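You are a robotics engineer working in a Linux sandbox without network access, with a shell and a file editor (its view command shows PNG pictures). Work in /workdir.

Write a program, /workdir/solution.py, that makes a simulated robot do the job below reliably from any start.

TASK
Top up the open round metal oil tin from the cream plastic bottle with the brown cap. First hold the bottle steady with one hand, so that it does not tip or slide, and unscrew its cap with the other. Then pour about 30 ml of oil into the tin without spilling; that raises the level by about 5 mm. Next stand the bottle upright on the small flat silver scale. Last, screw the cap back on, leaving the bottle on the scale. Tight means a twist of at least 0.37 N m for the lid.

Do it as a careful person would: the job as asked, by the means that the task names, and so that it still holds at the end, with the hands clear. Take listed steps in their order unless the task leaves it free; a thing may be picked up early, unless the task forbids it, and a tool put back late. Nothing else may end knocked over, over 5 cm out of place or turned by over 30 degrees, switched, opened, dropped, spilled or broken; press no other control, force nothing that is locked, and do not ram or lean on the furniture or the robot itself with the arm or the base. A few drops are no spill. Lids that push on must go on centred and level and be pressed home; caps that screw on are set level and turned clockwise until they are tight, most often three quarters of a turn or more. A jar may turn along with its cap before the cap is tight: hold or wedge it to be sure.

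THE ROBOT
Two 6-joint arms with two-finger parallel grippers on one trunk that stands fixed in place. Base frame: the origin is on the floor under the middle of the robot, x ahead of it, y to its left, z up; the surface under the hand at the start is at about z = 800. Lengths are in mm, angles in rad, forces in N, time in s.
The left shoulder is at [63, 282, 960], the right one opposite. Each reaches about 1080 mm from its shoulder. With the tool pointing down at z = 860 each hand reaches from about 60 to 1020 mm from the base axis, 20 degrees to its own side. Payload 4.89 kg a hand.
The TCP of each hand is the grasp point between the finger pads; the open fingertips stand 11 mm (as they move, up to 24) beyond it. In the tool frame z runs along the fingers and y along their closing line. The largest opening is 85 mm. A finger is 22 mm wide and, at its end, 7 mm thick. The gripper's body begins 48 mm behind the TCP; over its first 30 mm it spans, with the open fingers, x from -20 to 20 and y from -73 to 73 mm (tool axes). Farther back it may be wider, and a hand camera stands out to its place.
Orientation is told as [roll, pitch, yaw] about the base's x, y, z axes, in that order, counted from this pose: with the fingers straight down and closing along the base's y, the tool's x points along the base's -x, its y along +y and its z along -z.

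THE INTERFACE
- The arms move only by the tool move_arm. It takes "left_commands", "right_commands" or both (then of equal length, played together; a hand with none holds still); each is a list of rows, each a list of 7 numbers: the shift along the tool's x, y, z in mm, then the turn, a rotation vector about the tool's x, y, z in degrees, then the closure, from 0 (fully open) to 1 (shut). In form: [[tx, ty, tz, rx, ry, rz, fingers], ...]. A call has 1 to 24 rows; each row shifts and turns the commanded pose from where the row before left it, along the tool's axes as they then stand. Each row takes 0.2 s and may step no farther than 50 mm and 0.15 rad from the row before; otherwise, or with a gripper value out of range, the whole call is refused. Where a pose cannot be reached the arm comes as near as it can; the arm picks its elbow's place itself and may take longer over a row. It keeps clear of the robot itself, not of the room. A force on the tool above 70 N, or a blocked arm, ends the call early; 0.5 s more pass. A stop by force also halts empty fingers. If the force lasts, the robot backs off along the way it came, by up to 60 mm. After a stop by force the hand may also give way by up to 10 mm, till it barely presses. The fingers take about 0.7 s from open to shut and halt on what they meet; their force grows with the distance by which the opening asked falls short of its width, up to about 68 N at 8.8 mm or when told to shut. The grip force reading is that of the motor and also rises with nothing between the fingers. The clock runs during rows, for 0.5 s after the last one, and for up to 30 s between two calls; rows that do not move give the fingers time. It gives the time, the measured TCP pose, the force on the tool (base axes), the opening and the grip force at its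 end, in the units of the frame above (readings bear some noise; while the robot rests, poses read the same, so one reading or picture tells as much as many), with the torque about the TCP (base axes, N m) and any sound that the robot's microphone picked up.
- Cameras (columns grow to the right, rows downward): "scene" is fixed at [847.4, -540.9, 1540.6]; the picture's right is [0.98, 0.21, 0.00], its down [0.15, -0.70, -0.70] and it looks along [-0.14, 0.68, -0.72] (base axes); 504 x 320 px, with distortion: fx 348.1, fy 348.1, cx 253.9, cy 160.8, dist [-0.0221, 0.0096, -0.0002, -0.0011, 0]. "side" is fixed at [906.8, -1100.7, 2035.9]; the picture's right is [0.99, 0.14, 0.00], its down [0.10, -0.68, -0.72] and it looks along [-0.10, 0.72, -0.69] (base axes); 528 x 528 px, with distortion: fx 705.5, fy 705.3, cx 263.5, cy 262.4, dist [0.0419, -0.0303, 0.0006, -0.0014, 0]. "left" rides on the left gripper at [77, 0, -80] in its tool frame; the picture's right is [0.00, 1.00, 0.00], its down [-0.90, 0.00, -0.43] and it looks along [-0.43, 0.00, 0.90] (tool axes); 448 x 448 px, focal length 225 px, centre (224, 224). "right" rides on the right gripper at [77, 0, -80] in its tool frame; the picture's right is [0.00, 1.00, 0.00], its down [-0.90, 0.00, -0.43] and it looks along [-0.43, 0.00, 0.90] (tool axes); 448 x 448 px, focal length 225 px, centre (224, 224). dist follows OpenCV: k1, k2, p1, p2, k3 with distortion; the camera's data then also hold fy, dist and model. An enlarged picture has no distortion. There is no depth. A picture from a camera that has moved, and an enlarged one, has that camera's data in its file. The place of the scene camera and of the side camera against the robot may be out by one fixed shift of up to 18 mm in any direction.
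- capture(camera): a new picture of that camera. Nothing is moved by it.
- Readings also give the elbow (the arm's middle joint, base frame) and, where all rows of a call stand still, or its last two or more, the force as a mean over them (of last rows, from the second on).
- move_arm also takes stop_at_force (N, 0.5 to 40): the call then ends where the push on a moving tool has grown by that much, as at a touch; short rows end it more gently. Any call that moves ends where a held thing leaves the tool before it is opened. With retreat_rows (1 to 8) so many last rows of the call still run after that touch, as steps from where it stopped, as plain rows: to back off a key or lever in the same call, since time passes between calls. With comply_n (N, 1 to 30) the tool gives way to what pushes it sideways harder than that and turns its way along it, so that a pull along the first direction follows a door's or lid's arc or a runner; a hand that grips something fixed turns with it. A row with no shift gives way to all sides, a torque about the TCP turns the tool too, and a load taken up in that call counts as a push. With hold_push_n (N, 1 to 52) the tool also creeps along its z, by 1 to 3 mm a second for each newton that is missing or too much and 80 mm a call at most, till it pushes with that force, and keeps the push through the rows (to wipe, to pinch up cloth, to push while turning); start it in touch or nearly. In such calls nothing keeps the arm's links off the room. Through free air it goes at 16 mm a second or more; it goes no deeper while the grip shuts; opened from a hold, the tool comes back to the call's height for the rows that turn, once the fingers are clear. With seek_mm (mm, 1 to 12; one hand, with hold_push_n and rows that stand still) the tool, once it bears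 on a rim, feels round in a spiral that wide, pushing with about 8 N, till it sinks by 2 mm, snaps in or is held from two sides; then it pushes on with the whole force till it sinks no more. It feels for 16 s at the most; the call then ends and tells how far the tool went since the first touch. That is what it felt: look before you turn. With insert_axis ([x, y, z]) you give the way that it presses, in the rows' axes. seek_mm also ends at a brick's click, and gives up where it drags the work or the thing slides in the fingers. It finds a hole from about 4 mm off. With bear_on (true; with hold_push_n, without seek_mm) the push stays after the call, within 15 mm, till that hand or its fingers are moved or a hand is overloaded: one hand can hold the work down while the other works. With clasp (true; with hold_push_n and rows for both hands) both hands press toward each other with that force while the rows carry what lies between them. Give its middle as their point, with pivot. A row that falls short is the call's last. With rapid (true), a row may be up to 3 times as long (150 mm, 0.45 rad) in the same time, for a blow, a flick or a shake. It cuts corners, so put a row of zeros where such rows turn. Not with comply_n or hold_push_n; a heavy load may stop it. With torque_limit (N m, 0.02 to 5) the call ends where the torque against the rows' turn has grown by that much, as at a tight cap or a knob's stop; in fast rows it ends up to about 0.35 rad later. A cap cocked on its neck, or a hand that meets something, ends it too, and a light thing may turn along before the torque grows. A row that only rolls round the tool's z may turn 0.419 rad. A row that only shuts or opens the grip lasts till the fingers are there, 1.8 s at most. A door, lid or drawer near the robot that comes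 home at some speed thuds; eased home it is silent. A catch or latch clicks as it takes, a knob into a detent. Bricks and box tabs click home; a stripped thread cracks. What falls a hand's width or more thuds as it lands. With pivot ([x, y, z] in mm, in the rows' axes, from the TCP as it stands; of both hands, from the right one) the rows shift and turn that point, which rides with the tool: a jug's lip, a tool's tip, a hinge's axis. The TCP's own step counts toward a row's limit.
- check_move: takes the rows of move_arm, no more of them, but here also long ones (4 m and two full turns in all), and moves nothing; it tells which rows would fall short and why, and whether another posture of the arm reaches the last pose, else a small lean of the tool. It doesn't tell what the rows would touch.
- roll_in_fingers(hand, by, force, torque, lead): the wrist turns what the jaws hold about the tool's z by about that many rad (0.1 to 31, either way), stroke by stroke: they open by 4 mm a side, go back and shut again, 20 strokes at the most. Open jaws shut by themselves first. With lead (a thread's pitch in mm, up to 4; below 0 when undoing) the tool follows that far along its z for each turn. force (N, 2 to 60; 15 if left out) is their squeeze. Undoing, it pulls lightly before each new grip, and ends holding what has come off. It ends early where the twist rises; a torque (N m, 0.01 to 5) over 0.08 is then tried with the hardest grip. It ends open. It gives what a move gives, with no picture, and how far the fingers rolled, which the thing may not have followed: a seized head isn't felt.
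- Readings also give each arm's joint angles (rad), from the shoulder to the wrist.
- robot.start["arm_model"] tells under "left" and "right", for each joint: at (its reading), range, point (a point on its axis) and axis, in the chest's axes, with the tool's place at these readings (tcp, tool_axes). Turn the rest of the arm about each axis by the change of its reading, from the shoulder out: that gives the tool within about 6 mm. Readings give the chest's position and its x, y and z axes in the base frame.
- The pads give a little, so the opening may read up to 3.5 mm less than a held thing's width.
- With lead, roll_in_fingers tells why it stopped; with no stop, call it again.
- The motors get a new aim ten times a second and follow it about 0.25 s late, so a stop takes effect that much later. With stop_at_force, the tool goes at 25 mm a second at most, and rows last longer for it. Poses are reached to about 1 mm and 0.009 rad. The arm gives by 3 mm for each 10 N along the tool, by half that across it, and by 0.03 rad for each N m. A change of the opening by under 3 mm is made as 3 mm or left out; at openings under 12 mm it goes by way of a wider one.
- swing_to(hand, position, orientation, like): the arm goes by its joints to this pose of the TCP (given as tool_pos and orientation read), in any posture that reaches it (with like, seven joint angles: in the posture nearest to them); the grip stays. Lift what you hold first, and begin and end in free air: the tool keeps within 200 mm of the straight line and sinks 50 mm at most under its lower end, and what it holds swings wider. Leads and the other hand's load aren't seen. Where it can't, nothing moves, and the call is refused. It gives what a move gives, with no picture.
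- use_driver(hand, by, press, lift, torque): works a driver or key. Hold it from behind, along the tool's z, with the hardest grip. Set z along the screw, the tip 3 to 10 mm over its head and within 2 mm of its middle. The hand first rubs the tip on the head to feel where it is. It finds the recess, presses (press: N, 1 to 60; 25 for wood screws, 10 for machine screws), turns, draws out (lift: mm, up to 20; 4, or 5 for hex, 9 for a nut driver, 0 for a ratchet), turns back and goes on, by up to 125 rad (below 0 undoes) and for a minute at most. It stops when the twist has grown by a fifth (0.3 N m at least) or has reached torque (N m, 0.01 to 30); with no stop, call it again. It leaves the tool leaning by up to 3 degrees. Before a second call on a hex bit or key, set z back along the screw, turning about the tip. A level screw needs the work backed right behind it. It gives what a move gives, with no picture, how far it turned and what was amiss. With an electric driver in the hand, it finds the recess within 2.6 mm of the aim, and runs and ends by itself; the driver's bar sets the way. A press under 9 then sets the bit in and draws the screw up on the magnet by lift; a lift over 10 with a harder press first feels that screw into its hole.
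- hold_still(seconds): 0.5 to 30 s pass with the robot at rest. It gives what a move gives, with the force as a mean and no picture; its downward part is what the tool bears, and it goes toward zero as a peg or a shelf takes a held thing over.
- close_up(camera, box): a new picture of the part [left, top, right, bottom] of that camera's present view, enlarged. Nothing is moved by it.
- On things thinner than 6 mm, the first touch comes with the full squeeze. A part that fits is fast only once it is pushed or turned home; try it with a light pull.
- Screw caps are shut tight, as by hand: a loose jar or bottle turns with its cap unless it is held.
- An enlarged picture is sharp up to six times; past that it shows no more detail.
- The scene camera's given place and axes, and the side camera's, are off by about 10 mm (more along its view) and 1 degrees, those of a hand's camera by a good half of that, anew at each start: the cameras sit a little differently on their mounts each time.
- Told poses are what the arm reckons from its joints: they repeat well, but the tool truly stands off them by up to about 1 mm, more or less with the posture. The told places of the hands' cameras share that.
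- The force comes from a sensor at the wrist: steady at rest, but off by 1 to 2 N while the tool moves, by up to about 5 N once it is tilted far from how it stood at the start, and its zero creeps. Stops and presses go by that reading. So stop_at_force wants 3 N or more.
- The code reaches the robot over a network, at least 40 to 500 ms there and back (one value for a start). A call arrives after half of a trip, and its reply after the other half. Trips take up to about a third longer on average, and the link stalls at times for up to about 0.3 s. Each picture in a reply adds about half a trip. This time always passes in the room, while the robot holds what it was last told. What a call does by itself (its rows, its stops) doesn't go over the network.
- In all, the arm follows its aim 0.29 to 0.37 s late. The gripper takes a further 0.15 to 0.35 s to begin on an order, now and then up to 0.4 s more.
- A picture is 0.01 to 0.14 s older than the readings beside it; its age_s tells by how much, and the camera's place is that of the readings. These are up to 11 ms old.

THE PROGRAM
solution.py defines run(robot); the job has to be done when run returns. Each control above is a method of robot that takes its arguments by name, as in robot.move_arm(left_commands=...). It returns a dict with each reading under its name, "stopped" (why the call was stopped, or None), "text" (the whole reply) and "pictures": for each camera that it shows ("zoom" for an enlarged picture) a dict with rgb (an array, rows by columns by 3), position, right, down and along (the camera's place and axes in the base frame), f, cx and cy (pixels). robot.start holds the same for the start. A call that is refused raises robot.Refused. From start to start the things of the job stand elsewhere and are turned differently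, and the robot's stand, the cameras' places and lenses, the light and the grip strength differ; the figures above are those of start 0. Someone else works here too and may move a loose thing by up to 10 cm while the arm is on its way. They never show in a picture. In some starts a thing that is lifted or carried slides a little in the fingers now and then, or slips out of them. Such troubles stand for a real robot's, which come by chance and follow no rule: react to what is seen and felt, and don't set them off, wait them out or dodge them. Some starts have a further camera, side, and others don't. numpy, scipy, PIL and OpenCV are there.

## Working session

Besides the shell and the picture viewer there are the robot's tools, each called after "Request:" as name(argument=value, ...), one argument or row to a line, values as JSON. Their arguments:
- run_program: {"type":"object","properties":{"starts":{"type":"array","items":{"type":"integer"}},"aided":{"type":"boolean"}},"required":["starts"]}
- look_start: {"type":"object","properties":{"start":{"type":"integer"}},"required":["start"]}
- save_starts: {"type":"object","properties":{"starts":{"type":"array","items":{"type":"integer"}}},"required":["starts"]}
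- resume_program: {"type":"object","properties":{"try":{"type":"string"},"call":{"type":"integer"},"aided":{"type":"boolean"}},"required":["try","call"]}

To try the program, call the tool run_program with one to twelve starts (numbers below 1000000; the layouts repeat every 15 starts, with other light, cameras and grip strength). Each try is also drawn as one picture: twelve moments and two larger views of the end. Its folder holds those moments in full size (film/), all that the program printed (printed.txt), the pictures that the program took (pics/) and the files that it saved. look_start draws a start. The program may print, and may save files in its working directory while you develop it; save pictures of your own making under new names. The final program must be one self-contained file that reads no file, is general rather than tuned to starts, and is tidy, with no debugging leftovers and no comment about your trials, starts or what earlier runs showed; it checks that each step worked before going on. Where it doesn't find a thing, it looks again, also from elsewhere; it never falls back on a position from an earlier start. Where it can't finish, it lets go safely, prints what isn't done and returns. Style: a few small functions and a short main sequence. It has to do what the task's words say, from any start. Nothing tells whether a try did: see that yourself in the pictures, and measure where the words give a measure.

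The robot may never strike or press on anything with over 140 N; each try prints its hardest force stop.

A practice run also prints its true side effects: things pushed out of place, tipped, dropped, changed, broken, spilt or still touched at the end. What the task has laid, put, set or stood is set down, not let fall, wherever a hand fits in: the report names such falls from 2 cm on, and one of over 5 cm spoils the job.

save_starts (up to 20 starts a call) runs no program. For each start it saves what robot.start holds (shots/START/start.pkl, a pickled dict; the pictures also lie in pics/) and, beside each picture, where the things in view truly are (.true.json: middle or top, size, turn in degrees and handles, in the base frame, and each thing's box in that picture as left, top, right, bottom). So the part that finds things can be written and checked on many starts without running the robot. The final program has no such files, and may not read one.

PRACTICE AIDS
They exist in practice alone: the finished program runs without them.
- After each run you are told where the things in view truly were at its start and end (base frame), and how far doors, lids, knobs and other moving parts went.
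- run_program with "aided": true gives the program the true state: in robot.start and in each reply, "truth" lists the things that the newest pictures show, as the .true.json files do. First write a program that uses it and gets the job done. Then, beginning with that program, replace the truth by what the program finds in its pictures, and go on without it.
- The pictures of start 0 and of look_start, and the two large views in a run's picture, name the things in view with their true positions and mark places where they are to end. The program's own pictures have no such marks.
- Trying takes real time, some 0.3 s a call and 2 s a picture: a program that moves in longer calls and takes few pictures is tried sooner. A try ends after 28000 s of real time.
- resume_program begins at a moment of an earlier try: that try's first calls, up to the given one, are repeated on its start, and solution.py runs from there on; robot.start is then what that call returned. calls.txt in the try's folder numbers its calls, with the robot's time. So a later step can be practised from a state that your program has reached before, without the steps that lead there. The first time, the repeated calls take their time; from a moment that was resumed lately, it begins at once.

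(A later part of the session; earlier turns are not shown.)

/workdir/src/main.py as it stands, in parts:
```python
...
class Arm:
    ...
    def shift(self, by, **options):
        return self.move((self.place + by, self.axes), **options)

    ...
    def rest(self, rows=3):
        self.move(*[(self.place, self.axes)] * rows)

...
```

```bash
cd /workdir; cat build.py; echo ------; cat resume.py; echo ------; ls dev; echo -----; cat dev/debug.py; echo ------; cat dev/x_drop.py; echo -----; cat summ.py; echo ----; cat fm.py; ls runs | tail -30
```

```text
import sys
s=open('src/main.py').read()
if len(sys.argv)>1 and sys.argv[1]=='final':
    s=''.join(l for l in s.splitlines(True) if not l.rstrip().endswith('# DEV'))
else:
    s+=open('dev/debug.py').read()
    for extra in sys.argv[1:]: s+='\n'+open(extra).read()
open('solution.py','w').write(s); compile(s,'solution.py','exec')
------
import sys,glob,pickle,subprocess
run,step=sys.argv[1:3]; d=glob.glob(f'runs/{run}')[0]
f=sorted(glob.glob(f'{d}/state_*{step}*.pkl'))[0]; st=pickle.load(open(f,'rb'))
calls=[l.split() for l in open(d+'/calls.txt')]
n=[int(c[0]) for c in calls if c[0].isdigit() and abs(float(c[1])-st['time'])<0.06]
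open('dev/x_resume.py','w').write(f"""
def find_things(job):
    import pickle
    st = pickle.loads({pickle.dumps(st)!r})
    for a, (m, w, c) in zip((job.left, job.right), st.pop("arms")): a.mount, a.white, a.closure = m, w, c
    st["top"] = COLLAR if st["top"] else BOTTLE
    vars(job).update(st)
_carry = carry_out
_ORDER = ["hold_bottle", "unscrew_cap", "pour_oil", "stand_on_scale", "screw_cap_on", "let_go"]
def carry_out(job, step):
    if step.__name__ not in _ORDER or _ORDER.index(step.__name__) >= _ORDER.index({st['step']!r}): _carry(job, step)
""")
subprocess.run(['python','build.py','dev/x_resume.py']+sys.argv[3:]); print(f,'call',n)
------
debug.py
ex1.py
ex2.py
ex3.py
ex4.py
ex5.py
lib0.py
vis.py
vision0.py
x_drop.py
x_resume.py
x_seek.py
x_tight.py
x_truth.py
-----

np.set_printoptions(precision=2, suppress=True, linewidth=200)
_LOG = open("log.txt", "w")
_T = [0.0, 0]


def note(*a):
    print(f"{_T[0]:6.1f}", *a, file=_LOG, flush=True)


def trace(arm, reply):
    _T[0] = reply["time"]
    extra = {k: str(v)[:90] for k, v in reply.items() if not k.startswith(("left_", "right_", "chest", "stopped in")) and k not in ("time", "text", "stopped", "pictures", "truth", "arm_model") and "allow a turn" not in k}
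    note("      .", arm.hand[0], arm.place, "F", arm.force, "T", arm.torque, "w", arm.width, "g", reply[arm.hand + "_finger_force"], (reply["stopped"] or "")[:70], extra or "")


def show(arm, view, thing, guess, pose, share):
    _T[1] += 1
    note("   fit", _T[1], arm.hand, thing.name, pose, "d", pose - guess, round(share, 2))
    im = np.clip(view.rgb, 0, 255).astype(np.uint8).copy()
    for p, c in ((guess, (255, 0, 255)), (pose, (0, 255, 0))):
        b, _ = outline(view.project(placed(thing.body, p)))
        for u in view.project(b @ placed(thing.body, p))[::1 if p is pose else 3]:
            cv2.circle(im, tuple(int(round(v)) for v in np.clip(u, -999, 999)), 1, c, -1)
    cv2.putText(im, f"{_T[1]} {arm.hand[0]} {thing.name} {share:.2f}", (4, 16), 0, 0.55, (255, 0, 0), 2)
    cv2.imwrite(f"fit{_T[1]:03}.jpg", im[:, :, ::-1])
    import pickle
    pickle.dump((view.rgb.astype(np.float16), view.place, view.axes, view.f, view.centre, thing.name, guess), open(f"fit{_T[1]:03}.pkl", "wb"))


def snapshot(job, step):
    import pickle
    note("==", step.__name__)
    state = {k: v for k, v in vars(job).items() if k not in ("robot", "left", "right", "top")}
    state.update(top=job.top is COLLAR, arms=[(a.mount, a.white, a.closure) for a in (job.left, job.right)], time=_T[0], step=step.__name__)
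    pickle.dump(state, open(f"state_{_T[0]:05.1f}_{step.__name__}.pkl", "wb"))
------
_stand = stand_on_scale
_DROPPED = []
def stand_on_scale(job):
    if not _DROPPED:
        _DROPPED.append(1); r = job.right
        r.shift(np.array([-30, -40, 0.]), step=15)
        r.closure = 0.5
        r.shift(np.array([-40, -100, 0.]), step=25)
        r.rest(10)
        job.cap_in_hand = None
    _stand(job)
def screw_cap_on(job):
    first, last = stroke_headings(job.right, job.bottle); seat_cap(job, last)
def let_go(job): pass
-----
import sys,glob,re,numpy as np
for d in sorted(glob.glob(f'runs/{sys.argv[1]}*'),key=lambda s:int(s.split('start')[1])):
    L=open(d+'/log.txt').read().splitlines(); g=lambda k:[re.sub(r'\s+',' ',l.split(k,1)[1]).strip() for l in L if k in l and '   . ' not in l]
    vec=lambda s:np.array(re.search(r'\[(.*?)\]',s)[1].split(),float)
    fits=[(float(l.split()[-1]),l.split()[2]) for l in L if ' fit ' in l]
    G=[float(l.split(' g ')[1].split()[0]) for l in L if ' g ' in l and '. r' in l]
    S=[np.linalg.norm(vec(x)) for x in g('SLID')]
    print(d[9:],'t',L[-1].split()[0],'g',round(max(G)),'| ml',g('POURED'),'| slid',round(max(S+[0])),'| z',[round(vec(x)[2]) for x in g('TOUCH')+g('SEAT')],'| turn',g('TURNED'),'| T',[vec(x)[-2:].tolist() for x in g('TIGHT')],'| low',[f for f in fits if f[0]<0.6][:8],g('TROUBLE') or '',[a[:60] for a in g('AGAIN')] or '')
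----
import sys,cv2,glob
from mont import mont
d=glob.glob(f'runs/{sys.argv[1]}*')[0]; fs=sorted(glob.glob(d+'/fit*.jpg'))
if len(sys.argv)>4: fs=[f'{d}/fit{int(k):03}.jpg' if k.isdigit() else glob.glob(f'{d}/{k}')[0] for k in sys.argv[4:]]
ims=[cv2.imread(f)[:,:,::-1] for f in fs]; ims=[cv2.resize(i,None,fx=448/max(i.shape),fy=448/max(i.shape)) for i in ims]
mont(ims,int(sys.argv[2]),'my/a.png',float(sys.argv[3]))
019_start2027
019_start246815
019_start30313
019_start404044
019_start55559
019_start606063
019_start7007
019_start880081
019_start919192
019_start999990
020_start123454
020_start246815
021_start101
021_start123454
021_start246815
021_start41
021_start42
021_start43
021_start44
021_start45
021_start46
021_start47
021_start48
021_start49
022_start42
022_start45
022_start48
022_start49
023_start42
024_start42
```

```bash
cd /workdir; cat > dev/x_drop.py <<'EOF'
_stand = stand_on_scale
_DROPPED = []
def stand_on_scale(job):
    if job.bare is None: job.bare = np.array([777.5,-287.5,800.])
    if not _DROPPED:
        _DROPPED.append(1); r = job.right
        r.shift(np.array([-30, -40, 0.]), step=15)
        r.closure = 0.5
        r.shift(np.array([-40, -100, 0.]), step=25)
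        r.rest(10)
        job.cap_in_hand = None
    _stand(job)
EOF
python resume.py 022_start42 stand_on_scale dev/x_drop.py
```

```text
runs/022_start42/state_168.0_stand_on_scale.pkl call [205]
```

Request:
resume_program(
  try="022_start42",
  call=205,
)

```text
start 42: the program ran to its end; ended at 413 s after 139 calls; force stops 0; side effects: none; picture: runs/025_start42/film.png
truly, at the start (base frame, mm): bottle of rust guard oil middle [766.0, 200.0, 879.0], turned -103.0 degrees; open oil tin middle [875.0, 115.0, 820.0], turned -11.0 degrees; small parts scale pan top [903.0, -50.0, 818.0], turned -90.0 degrees; lid middle [766.0, 200.0, 953.0], turned -103.0 degrees; cleaning sponge middle [590.0, -130.0, 816.0]; steel parts tray middle [500.0, 195.0, 817.0], turned -90.0 degrees; round boring tool bit middle [567.0, 35.0, 806.0], turned -90.0 degrees; round boring tool bit middle [477.0, 35.0, 806.0], turned -90.0 degrees; spanner middle [743.0, -70.0, 804.0], turned -89.0 degrees; small parts scale tare button middle [799.0, -105.0, 819.0], slid to -0.0 (shut 0.0, open 2.0)
truly, at the end (base frame, mm): bottle of rust guard oil middle [895.0, -46.0, 897.0], turned -116.0 degrees; open oil tin middle [875.0, 115.0, 820.0], turned -11.0 degrees; small parts scale pan top [903.0, -50.0, 818.0], turned -90.0 degrees; lid middle [895.0, -46.0, 972.0], turned 168.0 degrees; small parts scale tare button middle [799.0, -105.0, 819.0], slid to -0.0 (shut 0.0, open 2.0); small parts scale middle [885.0, -50.0, 809.0], turned -90.0 degrees; spanner middle [743.0, -70.0, 804.0], turned -89.0 degrees; round boring tool bit middle [567.0, 35.0, 806.0], turned -90.0 degrees; cleaning sponge middle [590.0, -130.0, 816.0]; nozzle of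 the short torch neck middle [760.0, -432.0, 809.0], turned -148.0 degrees; oiling brush middle [550.0, -450.0, 808.0], turned -90.0 degrees; nozzle of the long torch neck middle [746.0, -460.0, 809.0], turned -128.0 degrees; short torch neck middle [793.0, -451.0, 809.0], turned -148.0 degrees; bag of torch necks and nozzles middle [814.0, -461.0, 805.0]; round boring tool bit middle [477.0, 35.0, 806.0], turned -90.0 degrees; long torch neck middle [794.0, -477.0, 809.0], turned -128.0 degrees
truly, parts that move: small parts scale tare button slides from 0 (shut) to 2 (open) mm: -0 at the start, -0 to -0 on the way, -0 at the end; bearing ring of the feed bracket turns from 0 (shut) to 360 (open) degrees: 0 at the start, 0 to 0 on the way, 0 at the end; lead screw turns from 0 (shut) to -24840 (open) degrees: -0 at the start, -0 to -0 on the way, -0 at the end; wing nut of the short-handled threaded sleeve turns from -1440 (shut) to 7743 (open) degrees: -0.3 at the start, -0.3 to -0.3 on the way, -0.3 at the end
```

```bash
cd /workdir; grep -v '   \. ' runs/025_start42/log.txt | cut -c1-220; cat runs/025_start42/printed.txt
```

```text
 168.0 == stand_on_scale
 177.9    fit 1 right scale [884.44 -48.46 799.25   0.26] d [ 7.09 -0.31 -3.58 -0.01] 0.97
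 180.1    fit 2 left bottle's collar [872.81 180.84 868.63] d [ 0.17  0.35 -1.34] 0.84
 180.1 SLID 0 [-0.26  0.65 -0.5 ] True
 186.4    spot cap [535.  70. 800.] 0 0.784
 186.4    fit 3 right cap [534.5   66.72 800.68] d [-0.5  -3.28  0.68] 0.78
 186.4    lies [0.78 0.38 0.28 0.28 0.29 0.38 0.31] 0.46
 190.3    fit 4 right cap [537.93  67.33 799.49] d [ 3.44  0.61 -1.18] 1.0
 190.3    lies [1.   0.26 0.54 0.51 0.43 0.17 0.28] 0.48
 196.7 PICK 30 [ 0.09  0.79 38.16]
 202.2    spot cap [535.  70. 800.] 0 0.81
 202.2    fit 5 right cap [534.58  67.35 799.82] d [-0.42 -2.65 -0.18] 0.78
 202.2    lies [0.78 0.32 0.25 0.24 0.38 0.31 0.29] 0.43
 206.1    fit 6 right cap [538.1   67.34 799.68] d [ 3.52 -0.01 -0.14] 0.99
 206.1    lies [0.99 0.31 0.56 0.54 0.46 0.22 0.28] 0.49
 216.5 PICK 90 [0.2  0.61 3.38]
 245.2    spot cap [ 775.  -277.5  800. ] 0 0.827
 245.2    fit 7 right cap [ 779.73 -275.67  796.81   67.54] d [ 4.73  1.83 -3.19  0.  ] 0.92
 245.2    lies [0.19 0.32 0.9  0.92 0.92 0.33 0.35] 0.01
 248.3    fit 8 right cap [ 779.07 -276.55  799.48   67.72] d [-0.66 -0.89  2.67  0.  ] 0.97
 248.3    lies [0.24 0.39 0.97 0.97 0.97 0.33 0.38] 0.02
 260.8 PICK -112.28024988965836 [ 0.23 -0.45  3.72]
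 284.3    spot cap [ 770. -290.  800.] 0 0.852
 284.3    fit 9 right cap [ 780.37 -287.25  795.19] d [10.37  2.75 -4.81] 0.89
 284.3    lies [0.89 0.33 0.29 0.28 0.19 0.29 0.32] 0.01
 287.3    fit 10 right cap [ 778.94 -288.89  799.13] d [-1.44 -1.63  3.94] 0.97
 287.3    lies [0.97 0.56 0.57 0.31 0.31 0.24 0.26] -0.0
 297.9 PICK 60 [0.19 0.81 4.12]
 308.5    fit 11 left bottle's collar [761.15 350.42 869.93] d [ 1.09 -0.24 -0.2 ] 0.89
 308.5 SLID 0 [-0.26  0.79  0.62] True
 315.9    fit 12 right scale [884.48 -48.24 798.77   0.26] d [ 0.04  0.22 -0.49  0.01] 0.86
 326.0    fit 13 left bottle's collar [894.58 -43.69 817.25] d [-0.87  0.8  -0.75] 0.91
 329.5 == screw_cap_on
 332.7    fit 14 right bottle's collar [895.73 -44.89 818.57] d [ 1.15 -1.2   1.31] 0.95
 336.7 TOUCH [-0.   -0.09 11.16]
 340.5 SEAT [-0.3   0.21  1.76]
 392.4 TURNED 256
 403.1 TIGHT [0.43 0.47 0.52 0.58 0.65] 0.01
 403.1 == let_go
 412.9    fit 15 left bottle [893.93 -43.24 817.81] d [-0.65  0.45  0.56] 0.81
```

View /workdir/runs/025_start42/film.png

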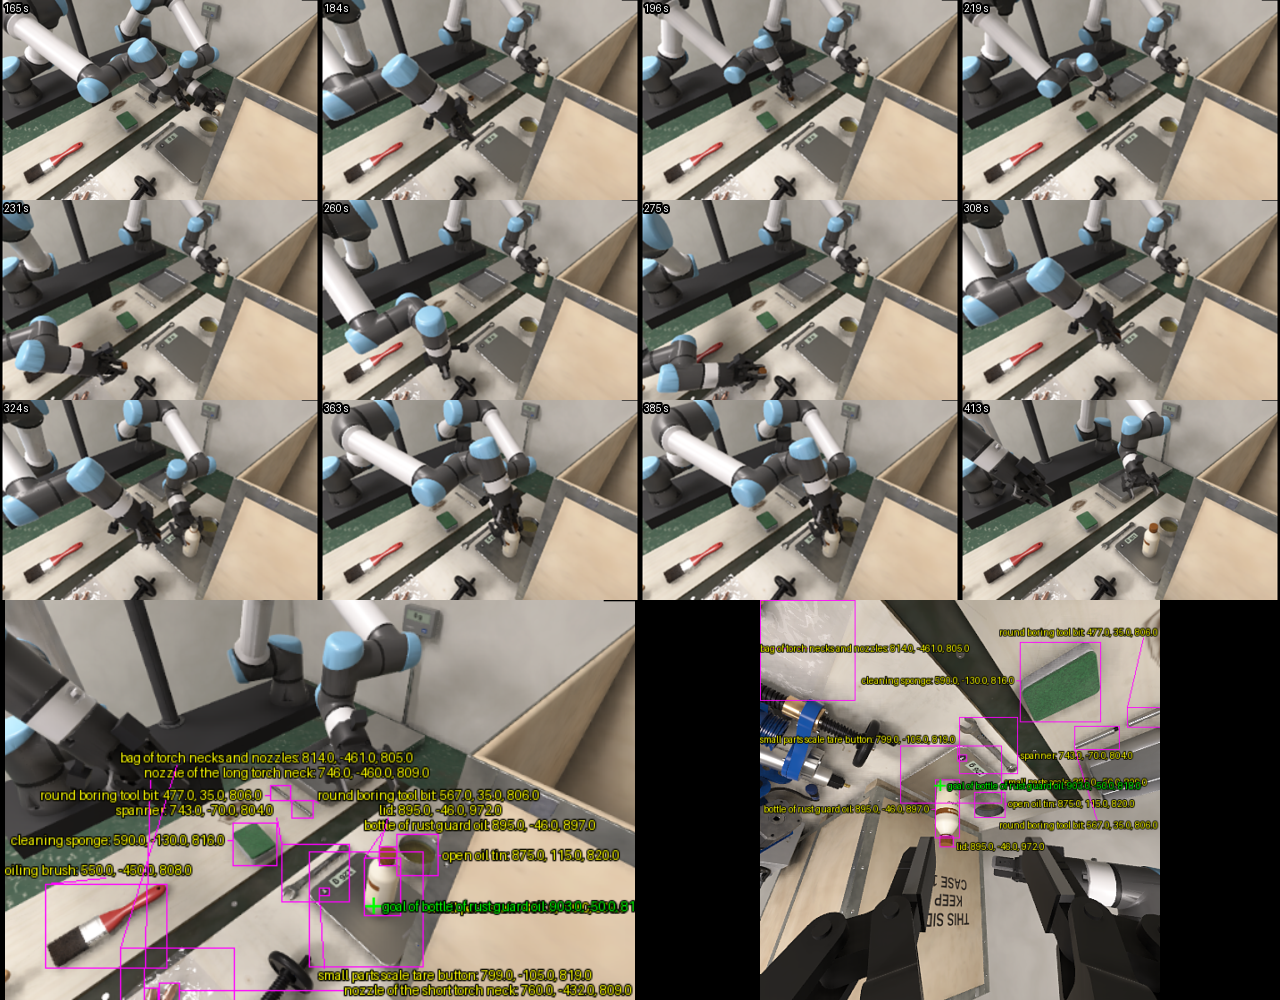

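```bash
cd /workdir; cp src/main.py src/main_v4.py; python build.py
```

```text
(no output)
```

Request:
run_program(
  starts=[20,24,25,26,27,28,29,35,51,52,53,54],
)

```text
start 20: the program ran to its end; ended at 312 s after 271 calls; force stops 0; side effects: none; picture: runs/026_start20/film.png
truly, at the start (base frame, mm): bottle of rust guard oil middle [789.0, 53.0, 879.0], turned -107.0 degrees; open oil tin middle [942.0, 131.0, 820.0], turned 132.0 degrees; small parts scale pan top [953.0, -100.0, 818.0], turned -90.0 degrees; cleaning sponge middle [640.0, -180.0, 816.0]; round boring tool bit middle [527.0, -15.0, 806.0], turned -90.0 degrees; lid middle [789.0, 53.0, 953.0], turned -107.0 degrees; round boring tool bit middle [617.0, -15.0, 806.0], turned -90.0 degrees; steel parts tray middle [550.0, 145.0, 817.0], turned -90.0 degrees; spanner middle [793.0, -120.0, 804.0], turned -89.0 degrees; small parts scale tare button middle [849.0, -155.0, 819.0], slid to -0.0 (shut 0.0, open 2.0)
truly, at the end (base frame, mm): bottle of rust guard oil middle [945.0, -94.0, 897.0], turned -106.0 degrees; open oil tin middle [942.0, 131.0, 820.0], turned 132.0 degrees; small parts scale pan top [953.0, -100.0, 818.0], turned -90.0 degrees; lid middle [945.0, -94.0, 972.0], turned -86.0 degrees; small parts scale tare button middle [849.0, -155.0, 819.0], slid to -0.0 (shut 0.0, open 2.0); small parts scale middle [935.0, -100.0, 809.0], turned -90.0 degrees; spanner middle [793.0, -120.0, 804.0], turned -89.0 degrees; cleaning sponge middle [640.0, -180.0, 816.0]; round boring tool bit middle [617.0, -15.0, 806.0], turned -90.0 degrees; oiling brush middle [600.0, -500.0, 808.0], turned -90.0 degrees; round boring tool bit middle [527.0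, -15.0, 806.0], turned -90.0 degrees; nozzle of the short torch neck middle [810.0, -482.0, 809.0], turned -148.0 degrees; nozzle of the long torch neck middle [796.0, -510.0, 809.0], turned -128.0 degrees; steel parts tray middle [550.0, 145.0, 817.0], turned -90.0 degrees; short torch neck middle [843.0, -501.0, 809.0], turned -148.0 degrees; feed bracket with lead screw middle [1024.0, -396.0, 845.0], turned 10.0 degrees
truly, parts that move: small parts scale tare button slides from 0 (shut) to 2 (open) mm: -0 at the start, -0 to -0 on the way, -0 at the end; bearing ring of the feed bracket turns from 0 (shut) to 360 (open) degrees: 0 at the start, 0 to 0 on the way, 0 at the end; lead screw turns from 0 (shut) to -24840 (open) degrees: -0 at the start, -0 to -0 on the way, -0 at the end; wing nut of the short-handled threaded sleeve turns from -1440 (shut) to 7743 (open) degrees: -0.3 at the start, -0.3 to -0.3 on the way, -0.3 at the end

start 24: the program ran to its end; ended at 335 s after 263 calls; force stops 0; side effects: none; picture: runs/026_start24/film.png
truly, at the start (base frame, mm): bottle of rust guard oil middle [713.0, 150.0, 879.0], turned -159.0 degrees; open oil tin middle [853.0, 94.0, 820.0], turned 141.0 degrees; small parts scale pan top [853.0, -100.0, 818.0], turned -90.0 degrees; cleaning sponge middle [540.0, -180.0, 816.0]; lid middle [713.0, 150.0, 953.0], turned -159.0 degrees; spanner middle [693.0, -120.0, 804.0], turned -89.0 degrees; small parts scale tare button middle [749.0, -155.0, 819.0], slid to -0.0 (shut 0.0, open 2.0); steel parts tray middle [450.0, 145.0, 817.0], turned -90.0 degrees; round boring tool bit middle [517.0, -15.0, 806.0], turned -90.0 degrees; small parts scale middle [835.0, -100.0, 809.0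], turned -90.0 degrees; round boring tool bit middle [427.0, -15.0, 806.0], turned -90.0 degrees; nozzle of the short torch neck middle [710.0, -483.0, 809.0], turned -148.0 degrees; nozzle of the long torch neck middle [696.0, -510.0, 809.0], turned -128.0 degrees; oiling brush middle [500.0, -500.0, 808.0], turned -90.0 degrees; feed bracket with lead screw middle [924.0, -396.0, 845.0], turned 10.0 degrees
truly, at the end (base frame, mm): bottle of rust guard oil middle [847.0, -95.0, 897.0], turned -169.0 degrees; open oil tin middle [853.0, 94.0, 820.0], turned 141.0 degrees; small parts scale pan top [853.0, -100.0, 818.0], turned -90.0 degrees; lid middle [847.0, -95.0, 972.0], turned -135.0 degrees; small parts scale middle [835.0, -100.0, 809.0], turned -90.0 degrees; small parts scale tare button middle [749.0, -155.0, 819.0], slid to -0.0 (shut 0.0, open 2.0); spanner middle [693.0, -120.0, 804.0], turned -89.0 degrees; cleaning sponge middle [540.0, -180.0, 816.0]; round boring tool bit middle [517.0, -15.0, 806.0], turned -90.0 degrees; nozzle of the short torch neck middle [710.0, -483.0, 809.0], turned -148.0 degrees; nozzle of the long torch neck middle [696.0, -510.0, 809.0], turned -128.0 degrees; short torch neck middle [743.0, -501.0, 809.0], turned -148.0 degrees; oiling brush middle [500.0, -500.0, 808.0], turned -90.0 degrees; round boring tool bit middle [427.0, -15.0, 806.0], turned -90.0 degrees; bag of torch necks and nozzles middle [764.0, -511.0, 805.0]; feed bracket with lead screw middle [924.0, -396.0, 845.0], turned 10.0 degrees
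truly, parts that move: small parts scale tare button slides from 0 (shut) to 2 (open) mm: -0 at the start, -0 to -0 on the way, -0 at the end; bearing ring of the feed bracket turns from 0 (shut) to 360 (open) degrees: 0 at the start, 0 to 0 on the way, 0 at the end; lead screw turns from 0 (shut) to -24840 (open) degrees: -0 at the start, -0 to -0 on the way, -0 at the end; wing nut of the short-handled threaded sleeve turns from -1440 (shut) to 7743 (open) degrees: -0.3 at the start, -0.3 to -0.3 on the way, -0.3 at the end

start 25: the program ran to its end; ended at 408 s after 272 calls; force stops 0; side effects: none; picture: runs/026_start25/film.png
truly, at the start (base frame, mm): bottle of rust guard oil middle [824.0, 36.0, 879.0], turned -154.0 degrees; open oil tin middle [855.0, 179.0, 820.0], turned -23.0 degrees; small parts scale pan top [953.0, -100.0, 818.0], turned -90.0 degrees; cleaning sponge middle [640.0, -180.0, 816.0]; round boring tool bit middle [527.0, -15.0, 806.0], turned -90.0 degrees; round boring tool bit middle [617.0, -15.0, 806.0], turned -90.0 degrees; steel parts tray middle [550.0, 145.0, 817.0], turned -90.0 degrees; lid middle [824.0, 36.0, 953.0], turned -154.0 degrees; spanner middle [793.0, -120.0, 804.0], turned -89.0 degrees; small parts scale tare button middle [849.0, -155.0, 819.0], slid to -0.0 (shut 0.0, open 2.0)
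truly, at the end (base frame, mm): bottle of rust guard oil middle [947.0, -95.0, 897.0], turned -164.0 degrees; open oil tin middle [855.0, 179.0, 820.0], turned -23.0 degrees; small parts scale pan top [953.0, -100.0, 818.0], turned -90.0 degrees; lid middle [947.0, -95.0, 972.0], turned -136.0 degrees; small parts scale tare button middle [849.0, -155.0, 819.0], slid to -0.0 (shut 0.0, open 2.0); small parts scale middle [935.0, -100.0, 809.0], turned -90.0 degrees; spanner middle [793.0, -120.0, 804.0], turned -89.0 degrees; cleaning sponge middle [640.0, -180.0, 816.0]; round boring tool bit middle [617.0, -15.0, 806.0], turned -90.0 degrees; nozzle of the short torch neck middle [810.0, -482.0, 809.0], turned -148.0 degrees; round boring tool bit middle [527.0, -15.0, 806.0], turned -90.0 degrees; nozzle of the long torch neck middle [796.0, -510.0, 809.0], turned -128.0 degrees; steel parts tray middle [550.0, 145.0, 817.0], turned -90.0 degrees; short torch neck middle [843.0, -501.0, 809.0], turned -148.0 degrees; feed bracket with lead screw middle [1024.0, -396.0, 845.0], turned 10.0 degrees; bag of torch necks and nozzles middle [864.0, -511.0, 805.0]
truly, parts that move: small parts scale tare button slides from 0 (shut) to 2 (open) mm: -0 at the start, -0 to -0 on the way, -0 at the end; bearing ring of the feed bracket turns from 0 (shut) to 360 (open) degrees: 0 at the start, 0 to 0 on the way, 0 at the end; lead screw turns from 0 (shut) to -24840 (open) degrees: -0 at the start, -0 to -0 on the way, -0 at the end; wing nut of the short-handled threaded sleeve turns from -1440 (shut) to 7743 (open) degrees: -0.3 at the start, -0.3 to -0.3 on the way, -0.3 at the end

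start 26: the program ran to its end; ended at 340 s after 362 calls; force stops 0; side effects: none; picture: runs/026_start26/film.png
truly, at the start (base frame, mm): bottle of rust guard oil middle [756.0, 87.0, 879.0], turned 138.0 degrees; open oil tin middle [751.0, 218.0, 820.0], turned 108.0 degrees; small parts scale pan top [853.0, -100.0, 818.0], turned -90.0 degrees; steel parts tray middle [450.0, 145.0, 817.0], turned -90.0 degrees; cleaning sponge middle [540.0, -180.0, 816.0]; lid middle [756.0, 87.0, 953.0], turned 138.0 degrees; round boring tool bit middle [517.0, -15.0, 806.0], turned -90.0 degrees; spanner middle [693.0, -120.0, 804.0], turned -89.0 degrees; round boring tool bit middle [427.0, -15.0, 806.0], turned -90.0 degrees; small parts scale tare button middle [749.0, -155.0, 819.0], slid to -0.0 (shut 0.0, open 2.0)
truly, at the end (base frame, mm): bottle of rust guard oil middle [850.0, -100.0, 897.0], turned 131.0 degrees; open oil tin middle [751.0, 218.0, 820.0], turned 108.0 degrees; small parts scale pan top [853.0, -100.0, 818.0], turned -90.0 degrees; lid middle [850.0, -100.0, 972.0], turned 169.0 degrees; small parts scale middle [835.0, -100.0, 809.0], turned -90.0 degrees; small parts scale tare button middle [749.0, -155.0, 819.0], slid to -0.0 (shut 0.0, open 2.0); spanner middle [693.0, -120.0, 804.0], turned -89.0 degrees; cleaning sponge middle [540.0, -180.0, 816.0]; round boring tool bit middle [517.0, -15.0, 806.0], turned -90.0 degrees; nozzle of the short torch neck middle [710.0, -482.0, 809.0], turned -148.0 degrees; nozzle of the long torch neck middle [696.0, -510.0, 809.0], turned -128.0 degrees; short torch neck middle [743.0, -501.0, 809.0], turned -148.0 degrees; oiling brush middle [500.0, -500.0, 808.0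], turned -90.0 degrees; bag of torch necks and nozzles middle [764.0, -511.0, 805.0]; feed bracket with lead screw middle [924.0, -396.0, 845.0], turned 10.0 degrees; round boring tool bit middle [427.0, -15.0, 806.0], turned -90.0 degrees
truly, parts that move: small parts scale tare button slides from 0 (shut) to 2 (open) mm: -0 at the start, -0 to -0 on the way, -0 at the end; bearing ring of the feed bracket turns from 0 (shut) to 360 (open) degrees: 0 at the start, 0 to 0 on the way, 0 at the end; lead screw turns from 0 (shut) to -24840 (open) degrees: -0 at the start, -0 to -0 on the way, -0 at the end; wing nut of the short-handled threaded sleeve turns from -1440 (shut) to 7743 (open) degrees: -0.3 at the start, -0.3 to -0.3 on the way, -0.3 at the end

start 27: the program ran to its end; ended at 343 s after 271 calls; force stops 0; side effects: none; picture: runs/026_start27/film.png
truly, at the start (base frame, mm): bottle of rust guard oil middle [766.0, 200.0, 879.0], turned -103.0 degrees; open oil tin middle [875.0, 115.0, 820.0], turned -11.0 degrees; small parts scale pan top [903.0, -50.0, 818.0], turned -90.0 degrees; lid middle [766.0, 200.0, 953.0], turned -103.0 degrees; cleaning sponge middle [590.0, -130.0, 816.0]; steel parts tray middle [500.0, 195.0, 817.0], turned -90.0 degrees; round boring tool bit middle [567.0, 35.0, 806.0], turned -90.0 degrees; round boring tool bit middle [477.0, 35.0, 806.0], turned -90.0 degrees; spanner middle [743.0, -70.0, 804.0], turned -89.0 degrees; small parts scale tare button middle [799.0, -105.0, 819.0], slid to -0.0 (shut 0.0, open 2.0)
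truly, at the end (base frame, mm): bottle of rust guard oil middle [896.0, -45.0, 897.0], turned -107.0 degrees; open oil tin middle [875.0, 115.0, 820.0], turned -11.0 degrees; small parts scale pan top [903.0, -50.0, 818.0], turned -90.0 degrees; lid middle [896.0, -45.0, 972.0], turned -74.0 degrees; small parts scale tare button middle [799.0, -105.0, 819.0], slid to -0.0 (shut 0.0, open 2.0); small parts scale middle [885.0, -50.0, 809.0], turned -90.0 degrees; spanner middle [743.0, -70.0, 804.0], turned -89.0 degrees; round boring tool bit middle [567.0, 35.0, 806.0], turned -90.0 degrees; cleaning sponge middle [590.0, -130.0, 816.0]; nozzle of the short torch neck middle [760.0, -432.0, 809.0], turned -148.0 degrees; oiling brush middle [550.0, -450.0, 808.0], turned -90.0 degrees; short torch neck middle [793.0, -451.0, 809.0], turned -148.0 degrees; bag of torch necks and nozzles middle [814.0, -461.0, 805.0]; round boring tool bit middle [477.0, 35.0, 806.0], turned -90.0 degrees; long torch neck middle [794.0, -477.0, 809.0], turned -128.0 degrees; elbow torch neck middle [861.0, -462.0, 810.0], turned 90.0 degrees
truly, parts that move: small parts scale tare button slides from 0 (shut) to 2 (open) mm: -0 at the start, -0 to -0 on the way, -0 at the end; lead screw turns from 0 (shut) to -24840 (open) degrees: -0 at the start, -0 to -0 on the way, -0 at the end; bearing ring of the feed bracket turns from 0 (shut) to 360 (open) degrees: 0 at the start, 0 to 0 on the way, 0 at the end; wing nut of the short-handled threaded sleeve turns from -1440 (shut) to 7743 (open) degrees: -0.3 at the start, -0.3 to -0.3 on the way, -0.3 at the end

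start 28: the program ran to its end; ended at 355 s after 259 calls; force stops 0; side effects: none; picture: runs/026_start28/film.png
truly, at the start (base frame, mm): bottle of rust guard oil middle [754.0, 145.0, 879.0], turned -68.0 degrees; open oil tin middle [950.0, 159.0, 820.0], turned -72.0 degrees; small parts scale pan top [903.0, -100.0, 818.0], turned -90.0 degrees; cleaning sponge middle [590.0, -180.0, 816.0]; round boring tool bit middle [567.0, -15.0, 806.0], turned -90.0 degrees; round boring tool bit middle [477.0, -15.0, 806.0], turned -90.0 degrees; lid middle [754.0, 145.0, 953.0], turned -68.0 degrees; spanner middle [743.0, -120.0, 804.0], turned -89.0 degrees; steel parts tray middle [500.0, 145.0, 817.0], turned -90.0 degrees; small parts scale tare button middle [799.0, -155.0, 819.0], slid to -0.0 (shut 0.0, open 2.0)
truly, at the end (base frame, mm): bottle of rust guard oil middle [898.0, -96.0, 897.0], turned -78.0 degrees; open oil tin middle [950.0, 159.0, 820.0], turned -72.0 degrees; small parts scale pan top [903.0, -100.0, 818.0], turned -90.0 degrees; lid middle [898.0, -96.0, 972.0], turned -41.0 degrees; small parts scale middle [885.0, -100.0, 809.0], turned -90.0 degrees; small parts scale tare button middle [799.0, -155.0, 819.0], slid to -0.0 (shut 0.0, open 2.0); spanner middle [743.0, -120.0, 804.0], turned -89.0 degrees; cleaning sponge middle [590.0, -180.0, 816.0]; round boring tool bit middle [567.0, -15.0, 806.0], turned -90.0 degrees; nozzle of the short torch neck middle [760.0, -482.0, 809.0], turned -148.0 degrees; oiling brush middle [550.0, -500.0, 808.0], turned -90.0 degrees; nozzle of the long torch neck middle [746.0, -510.0, 809.0], turned -128.0 degrees; round boring tool bit middle [477.0, -15.0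, 806.0], turned -90.0 degrees; short torch neck middle [793.0, -501.0, 809.0], turned -148.0 degrees; bag of torch necks and nozzles middle [814.0, -511.0, 805.0]; steel parts tray middle [500.0, 145.0, 817.0], turned -90.0 degrees
truly, parts that move: small parts scale tare button slides from 0 (shut) to 2 (open) mm: -0 at the start, -0 to -0 on the way, -0 at the end; bearing ring of the feed bracket turns from 0 (shut) to 360 (open) degrees: 0 at the start, 0 to 0 on the way, 0 at the end; lead screw turns from 0 (shut) to -24840 (open) degrees: -0 at the start, -0 to -0 on the way, -0 at the end; wing nut of the short-handled threaded sleeve turns from -1440 (shut) to 7743 (open) degrees: -0.3 at the start, -0.3 to -0.3 on the way, -0.3 at the end

start 29: the program ran to its end; ended at 300 s after 266 calls; force stops 0; side effects: none; picture: runs/026_start29/film.png
truly, at the start (base frame, mm): bottle of rust guard oil middle [694.0, 245.0, 879.0], turned -138.0 degrees; open oil tin middle [844.0, 190.0, 820.0], turned 69.0 degrees; small parts scale pan top [853.0, -100.0, 818.0], turned -90.0 degrees; lid middle [694.0, 245.0, 953.0], turned -138.0 degrees; cleaning sponge middle [540.0, -180.0, 816.0]; round boring tool bit middle [517.0, -15.0, 806.0], turned -90.0 degrees; spanner middle [693.0, -120.0, 804.0], turned -89.0 degrees; round boring tool bit middle [427.0, -15.0, 806.0], turned -90.0 degrees; small parts scale tare button middle [749.0, -155.0, 819.0], slid to -0.0 (shut 0.0, open 2.0); small parts scale middle [835.0, -100.0, 809.0], turned -90.0 degrees; steel parts tray middle [450.0, 145.0, 817.0], turned -90.0 degrees
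truly, at the end (base frame, mm): bottle of rust guard oil middle [849.0, -95.0, 897.0], turned -159.0 degrees; open oil tin middle [844.0, 190.0, 820.0], turned 69.0 degrees; small parts scale pan top [853.0, -100.0, 818.0], turned -90.0 degrees; lid middle [849.0, -95.0, 972.0], turned -113.0 degrees; small parts scale middle [835.0, -100.0, 809.0], turned -90.0 degrees; small parts scale tare button middle [749.0, -155.0, 819.0], slid to -0.0 (shut 0.0, open 2.0); spanner middle [693.0, -120.0, 804.0], turned -89.0 degrees; cleaning sponge middle [540.0, -180.0, 816.0]; round boring tool bit middle [517.0, -15.0, 806.0], turned -90.0 degrees; nozzle of the short torch neck middle [710.0, -482.0, 809.0], turned -148.0 degrees; nozzle of the long torch neck middle [696.0, -510.0, 809.0], turned -128.0 degrees; short torch neck middle [743.0, -501.0, 809.0], turned -148.0 degrees; oiling brush middle [500.0, -500.0, 808.0], turned -90.0 degrees; bag of torch necks and nozzles middle [764.0, -511.0, 805.0]; round boring tool bit middle [427.0, -15.0, 806.0], turned -90.0 degrees; feed bracket with lead screw middle [924.0, -396.0, 845.0], turned 10.0 degrees
truly, parts that move: small parts scale tare button slides from 0 (shut) to 2 (open) mm: -0 at the start, -0 to -0 on the way, -0 at the end; bearing ring of the feed bracket turns from 0 (shut) to 360 (open) degrees: 0 at the start, 0 to 0 on the way, 0 at the end; lead screw turns from 0 (shut) to -24840 (open) degrees: -0 at the start, -0 to -0 on the way, -0 at the end; wing nut of the short-handled threaded sleeve turns from -1440 (shut) to 7743 (open) degrees: -0.3 at the start, -0.3 to -0.3 on the way, -0.3 at the end

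start 35: the program ran to its end; ended at 378 s after 268 calls; force stops 0; side effects: none; picture: runs/026_start35/film.png
truly, at the start (base frame, mm): bottle of rust guard oil middle [789.0, 53.0, 879.0], turned -107.0 degrees; open oil tin middle [942.0, 131.0, 820.0], turned 132.0 degrees; small parts scale pan top [953.0, -100.0, 818.0], turned -90.0 degrees; cleaning sponge middle [640.0, -180.0, 816.0]; steel parts tray middle [550.0, 145.0, 817.0], turned -90.0 degrees; lid middle [789.0, 53.0, 953.0], turned -107.0 degrees; round boring tool bit middle [527.0, -15.0, 806.0], turned -90.0 degrees; round boring tool bit middle [617.0, -15.0, 806.0], turned -90.0 degrees
truly, at the end (base frame, mm): bottle of rust guard oil middle [952.0, -100.0, 897.0], turned -105.0 degrees; open oil tin middle [942.0, 131.0, 820.0], turned 132.0 degrees; small parts scale pan top [953.0, -100.0, 818.0], turned -90.0 degrees; lid middle [952.0, -100.0, 972.0], turned -88.0 degrees; small parts scale tare button middle [849.0, -155.0, 819.0], slid to -0.0 (shut 0.0, open 2.0); small parts scale middle [935.0, -100.0, 809.0], turned -90.0 degrees; spanner middle [793.0, -120.0, 804.0], turned -89.0 degrees; cleaning sponge middle [640.0, -180.0, 816.0]; round boring tool bit middle [617.0, -15.0, 806.0], turned -90.0 degrees; nozzle of the short torch neck middle [810.0, -483.0, 809.0], turned -148.0 degrees; round boring tool bit middle [527.0, -15.0, 806.0], turned -90.0 degrees; steel parts tray middle [550.0, 145.0, 817.0], turned -90.0 degrees; short torch neck middle [843.0, -501.0, 809.0], turned -148.0 degrees; feed bracket with lead screw middle [1024.0, -396.0, 845.0], turned 10.0 degrees; bag of torch necks and nozzles middle [864.0, -511.0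, 805.0]; long torch neck middle [844.0, -527.0, 809.0], turned -128.0 degrees
truly, parts that move: small parts scale tare button slides from 0 (shut) to 2 (open) mm: -0 at the start, -0 to -0 on the way, -0 at the end; bearing ring of the feed bracket turns from 0 (shut) to 360 (open) degrees: 0 at the start, 0 to 0 on the way, 0 at the end; lead screw turns from 0 (shut) to -24840 (open) degrees: -0 at the start, -0 to -0 on the way, -0 at the end; wing nut of the short-handled threaded sleeve turns from -1440 (shut) to 7743 (open) degrees: -0.3 at the start, -0.3 to -0.3 on the way, -0.3 at the end

start 51: the program ran to its end; ended at 279 s after 261 calls; force stops 0; side effects: none; picture: runs/026_start51/film.png
truly, at the start (base frame, mm): bottle of rust guard oil middle [797.0, 58.0, 879.0], turned -106.0 degrees; open oil tin middle [805.0, 163.0, 820.0], turned -19.0 degrees; small parts scale pan top [853.0, -100.0, 818.0], turned -90.0 degrees; cleaning sponge middle [540.0, -180.0, 816.0]; lid middle [797.0, 58.0, 953.0], turned -106.0 degrees; steel parts tray middle [450.0, 145.0, 817.0], turned -90.0 degrees; spanner middle [693.0, -120.0, 804.0], turned -89.0 degrees; round boring tool bit middle [517.0, -15.0, 806.0], turned -90.0 degrees; round boring tool bit middle [427.0, -15.0, 806.0], turned -90.0 degrees; small parts scale tare button middle [749.0, -155.0, 819.0], slid to -0.0 (shut 0.0, open 2.0); oiling brush middle [500.0, -500.0, 808.0], turned -90.0 degrees
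truly, at the end (base frame, mm): bottle of rust guard oil middle [847.0, -94.0, 897.0], turned -109.0 degrees; open oil tin middle [805.0, 163.0, 820.0], turned -19.0 degrees; small parts scale pan top [853.0, -100.0, 818.0], turned -90.0 degrees; lid middle [847.0, -94.0, 972.0], turned -77.0 degrees; small parts scale middle [835.0, -100.0, 809.0], turned -90.0 degrees; small parts scale tare button middle [749.0, -155.0, 819.0], slid to -0.0 (shut 0.0, open 2.0); spanner middle [693.0, -120.0, 804.0], turned -89.0 degrees; cleaning sponge middle [540.0, -180.0, 816.0]; round boring tool bit middle [517.0, -15.0, 806.0], turned -90.0 degrees; nozzle of the short torch neck middle [710.0, -483.0, 809.0], turned -148.0 degrees; nozzle of the long torch neck middle [696.0, -510.0, 809.0], turned -128.0 degrees; short torch neck middle [743.0, -501.0, 809.0], turned -148.0 degrees; oiling brush middle [500.0, -500.0, 808.0], turned -90.0 degrees; round boring tool bit middle [427.0, -15.0, 806.0], turned -90.0 degrees; feed bracket with lead screw middle [924.0, -396.0, 845.0], turned 10.0 degrees; bag of torch necks and nozzles middle [764.0, -511.0, 805.0]
truly, parts that move: small parts scale tare button slides from 0 (shut) to 2 (open) mm: -0 at the start, -0 to -0 on the way, -0 at the end; bearing ring of the feed bracket turns from 0 (shut) to 360 (open) degrees: 0 at the start, 0 to 0 on the way, 0 at the end; lead screw turns from 0 (shut) to -24840 (open) degrees: -0 at the start, -0 to -0 on the way, -0 at the end; wing nut of the short-handled threaded sleeve turns from -1440 (shut) to 7743 (open) degrees: -0.3 at the start, -0.3 to -0.3 on the way, -0.3 at the end

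start 52: the program ran to its end; ended at 386 s after 248 calls; force stops 0; side effects: none; picture: runs/026_start52/film.png
truly, at the start (base frame, mm): bottle of rust guard oil middle [738.0, 241.0, 879.0], turned 86.0 degrees; open oil tin middle [849.0, 143.0, 820.0], turned 165.0 degrees; small parts scale pan top [903.0, -100.0, 818.0], turned -90.0 degrees; lid middle [738.0, 241.0, 953.0], turned 86.0 degrees; cleaning sponge middle [590.0, -180.0, 816.0]; round boring tool bit middle [567.0, -15.0, 806.0], turned -90.0 degrees; round boring tool bit middle [477.0, -15.0, 806.0], turned -90.0 degrees; spanner middle [743.0, -120.0, 804.0], turned -89.0 degrees; steel parts tray middle [500.0, 145.0, 817.0], turned -90.0 degrees; small parts scale tare button middle [799.0, -155.0, 819.0], slid to -0.0 (shut 0.0, open 2.0)
truly, at the end (base frame, mm): bottle of rust guard oil middle [898.0, -97.0, 897.0], turned 72.0 degrees; open oil tin middle [849.0, 143.0, 820.0], turned 165.0 degrees; small parts scale pan top [903.0, -100.0, 818.0], turned -90.0 degrees; lid middle [898.0, -97.0, 972.0], turned 106.0 degrees; small parts scale middle [885.0, -100.0, 809.0], turned -90.0 degrees; small parts scale tare button middle [799.0, -155.0, 819.0], slid to -0.0 (shut 0.0, open 2.0); spanner middle [743.0, -120.0, 804.0], turned -89.0 degrees; cleaning sponge middle [590.0, -180.0, 816.0]; round boring tool bit middle [567.0, -15.0, 806.0], turned -90.0 degrees; nozzle of the short torch neck middle [760.0, -482.0, 809.0], turned -148.0 degrees; oiling brush middle [550.0, -500.0, 808.0], turned -90.0 degrees; nozzle of the long torch neck middle [746.0, -510.0, 809.0], turned -128.0 degrees; round boring tool bit middle [477.0, -15.0, 806.0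], turned -90.0 degrees; short torch neck middle [793.0, -501.0, 809.0], turned -148.0 degrees; bag of torch necks and nozzles middle [814.0, -511.0, 805.0]; steel parts tray middle [500.0, 145.0, 817.0], turned -90.0 degrees
truly, parts that move: small parts scale tare button slides from 0 (shut) to 2 (open) mm: -0 at the start, -0 to -0 on the way, -0 at the end; bearing ring of the feed bracket turns from 0 (shut) to 360 (open) degrees: 0 at the start, 0 to 0 on the way, 0 at the end; lead screw turns from 0 (shut) to -24840 (open) degrees: -0 at the start, -0 to -0 on the way, -0 at the end; wing nut of the short-handled threaded sleeve turns from -1440 (shut) to 7743 (open) degrees: -0.3 at the start, -0.3 to -0.3 on the way, -0.3 at the end

start 53: the program ran to its end; ended at 354 s after 271 calls; force stops 0; side effects: none; picture: runs/026_start53/film.png
truly, at the start (base frame, mm): bottle of rust guard oil middle [820.0, 83.0, 879.0], turned -7.0 degrees; open oil tin middle [914.0, 217.0, 820.0], turned 130.0 degrees; small parts scale pan top [953.0, -50.0, 818.0], turned -90.0 degrees; cleaning sponge middle [640.0, -130.0, 816.0]; steel parts tray middle [550.0, 195.0, 817.0], turned -90.0 degrees; round boring tool bit middle [528.0, 35.0, 806.0], turned -90.0 degrees; round boring tool bit middle [618.0, 35.0, 806.0], turned -90.0 degrees; lid middle [820.0, 83.0, 953.0], turned -7.0 degrees; oiling brush middle [600.0, -450.0, 808.0], turned -90.0 degrees; spanner middle [793.0, -70.0, 804.0], turned -89.0 degrees; small parts scale tare button middle [849.0, -105.0, 819.0], slid to -0.0 (shut 0.0, open 2.0)
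truly, at the end (base frame, mm): bottle of rust guard oil middle [946.0, -49.0, 897.0], turned -12.0 degrees; open oil tin middle [914.0, 217.0, 820.0], turned 130.0 degrees; small parts scale pan top [953.0, -50.0, 818.0], turned -90.0 degrees; lid middle [946.0, -49.0, 972.0], turned 10.0 degrees; small parts scale tare button middle [849.0, -105.0, 819.0], slid to -0.0 (shut 0.0, open 2.0); small parts scale middle [935.0, -50.0, 809.0], turned -90.0 degrees; spanner middle [793.0, -70.0, 804.0], turned -89.0 degrees; cleaning sponge middle [640.0, -130.0, 816.0]; round boring tool bit middle [618.0, 35.0, 806.0], turned -90.0 degrees; oiling brush middle [600.0, -450.0, 808.0], turned -90.0 degrees; nozzle of the short torch neck middle [810.0, -433.0, 809.0], turned -148.0 degrees; nozzle of the long torch neck middle [796.0, -460.0, 809.0], turned -128.0 degrees; round boring tool bit middle [528.0, 35.0, 806.0], turned -90.0 degrees; short torch neck middle [843.0, -451.0, 809.0], turned -148.0 degrees; long torch neck middle [844.0, -477.0, 809.0], turned -128.0 degrees; bag of torch necks and nozzles middle [864.0, -461.0, 805.0]
truly, parts that move: small parts scale tare button slides from 0 (shut) to 2 (open) mm: -0 at the start, -0 to -0 on the way, -0 at the end; bearing ring of the feed bracket turns from 0 (shut) to 360 (open) degrees: 0 at the start, 0 to 0 on the way, 0 at the end; lead screw turns from 0 (shut) to -24840 (open) degrees: -0 at the start, -0 to -0 on the way, -0 at the end; wing nut of the short-handled threaded sleeve turns from -1440 (shut) to 7743 (open) degrees: -0.3 at the start, -0.3 to -0.3 on the way, -0.3 at the end

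start 54: the program ran to its end; ended at 327 s after 285 calls; force stops 0; side effects: none; picture: runs/026_start54/film.png
truly, at the start (base frame, mm): bottle of rust guard oil middle [713.0, 150.0, 879.0], turned -159.0 degrees; open oil tin middle [853.0, 94.0, 820.0], turned 141.0 degrees; small parts scale pan top [853.0, -100.0, 818.0], turned -90.0 degrees; lid middle [713.0, 150.0, 953.0], turned -159.0 degrees; cleaning sponge middle [540.0, -180.0, 816.0]; round boring tool bit middle [517.0, -15.0, 806.0], turned -90.0 degrees; spanner middle [693.0, -120.0, 804.0], turned -89.0 degrees; round boring tool bit middle [427.0, -15.0, 806.0], turned -90.0 degrees; small parts scale tare button middle [749.0, -155.0, 819.0], slid to -0.0 (shut 0.0, open 2.0); steel parts tray middle [450.0, 145.0, 817.0], turned -90.0 degrees; small parts scale middle [835.0, -100.0, 809.0], turned -90.0 degrees
truly, at the end (base frame, mm): bottle of rust guard oil middle [850.0, -97.0, 897.0], turned -169.0 degrees; open oil tin middle [853.0, 94.0, 820.0], turned 141.0 degrees; small parts scale pan top [853.0, -100.0, 818.0], turned -90.0 degrees; lid middle [850.0, -97.0, 972.0], turned -133.0 degrees; small parts scale middle [835.0, -100.0, 809.0], turned -90.0 degrees; small parts scale tare button middle [749.0, -155.0, 819.0], slid to -0.0 (shut 0.0, open 2.0); spanner middle [693.0, -120.0, 804.0], turned -89.0 degrees; cleaning sponge middle [540.0, -180.0, 816.0]; round boring tool bit middle [517.0, -15.0, 806.0], turned -90.0 degrees; nozzle of the short torch neck middle [710.0, -482.0, 809.0], turned -148.0 degrees; nozzle of the long torch neck middle [696.0, -510.0, 809.0], turned -128.0 degrees; short torch neck middle [743.0, -501.0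, 809.0], turned -148.0 degrees; oiling brush middle [500.0, -500.0, 808.0], turned -90.0 degrees; bag of torch necks and nozzles middle [764.0, -511.0, 805.0]; feed bracket with lead screw middle [924.0, -396.0, 845.0], turned 10.0 degrees; round boring tool bit middle [427.0, -15.0, 806.0], turned -90.0 degrees
truly, parts that move: small parts scale tare button slides from 0 (shut) to 2 (open) mm: -0 at the start, -0 to -0 on the way, -0 at the end; bearing ring of the feed bracket turns from 0 (shut) to 360 (open) degrees: 0 at the start, 0 to 0 on the way, 0 at the end; lead screw turns from 0 (shut) to -24840 (open) degrees: -0 at the start, -0 to -0 on the way, -0 at the end; wing nut of the short-handled threaded sleeve turns from -1440 (shut) to 7743 (open) degrees: -0.3 at the start, -0.3 to -0.3 on the way, -0.3 at the end
In pour_oil: stopped in row 6 (left hand): the held thing left the tool; the commanded pose is now the measured one.
```

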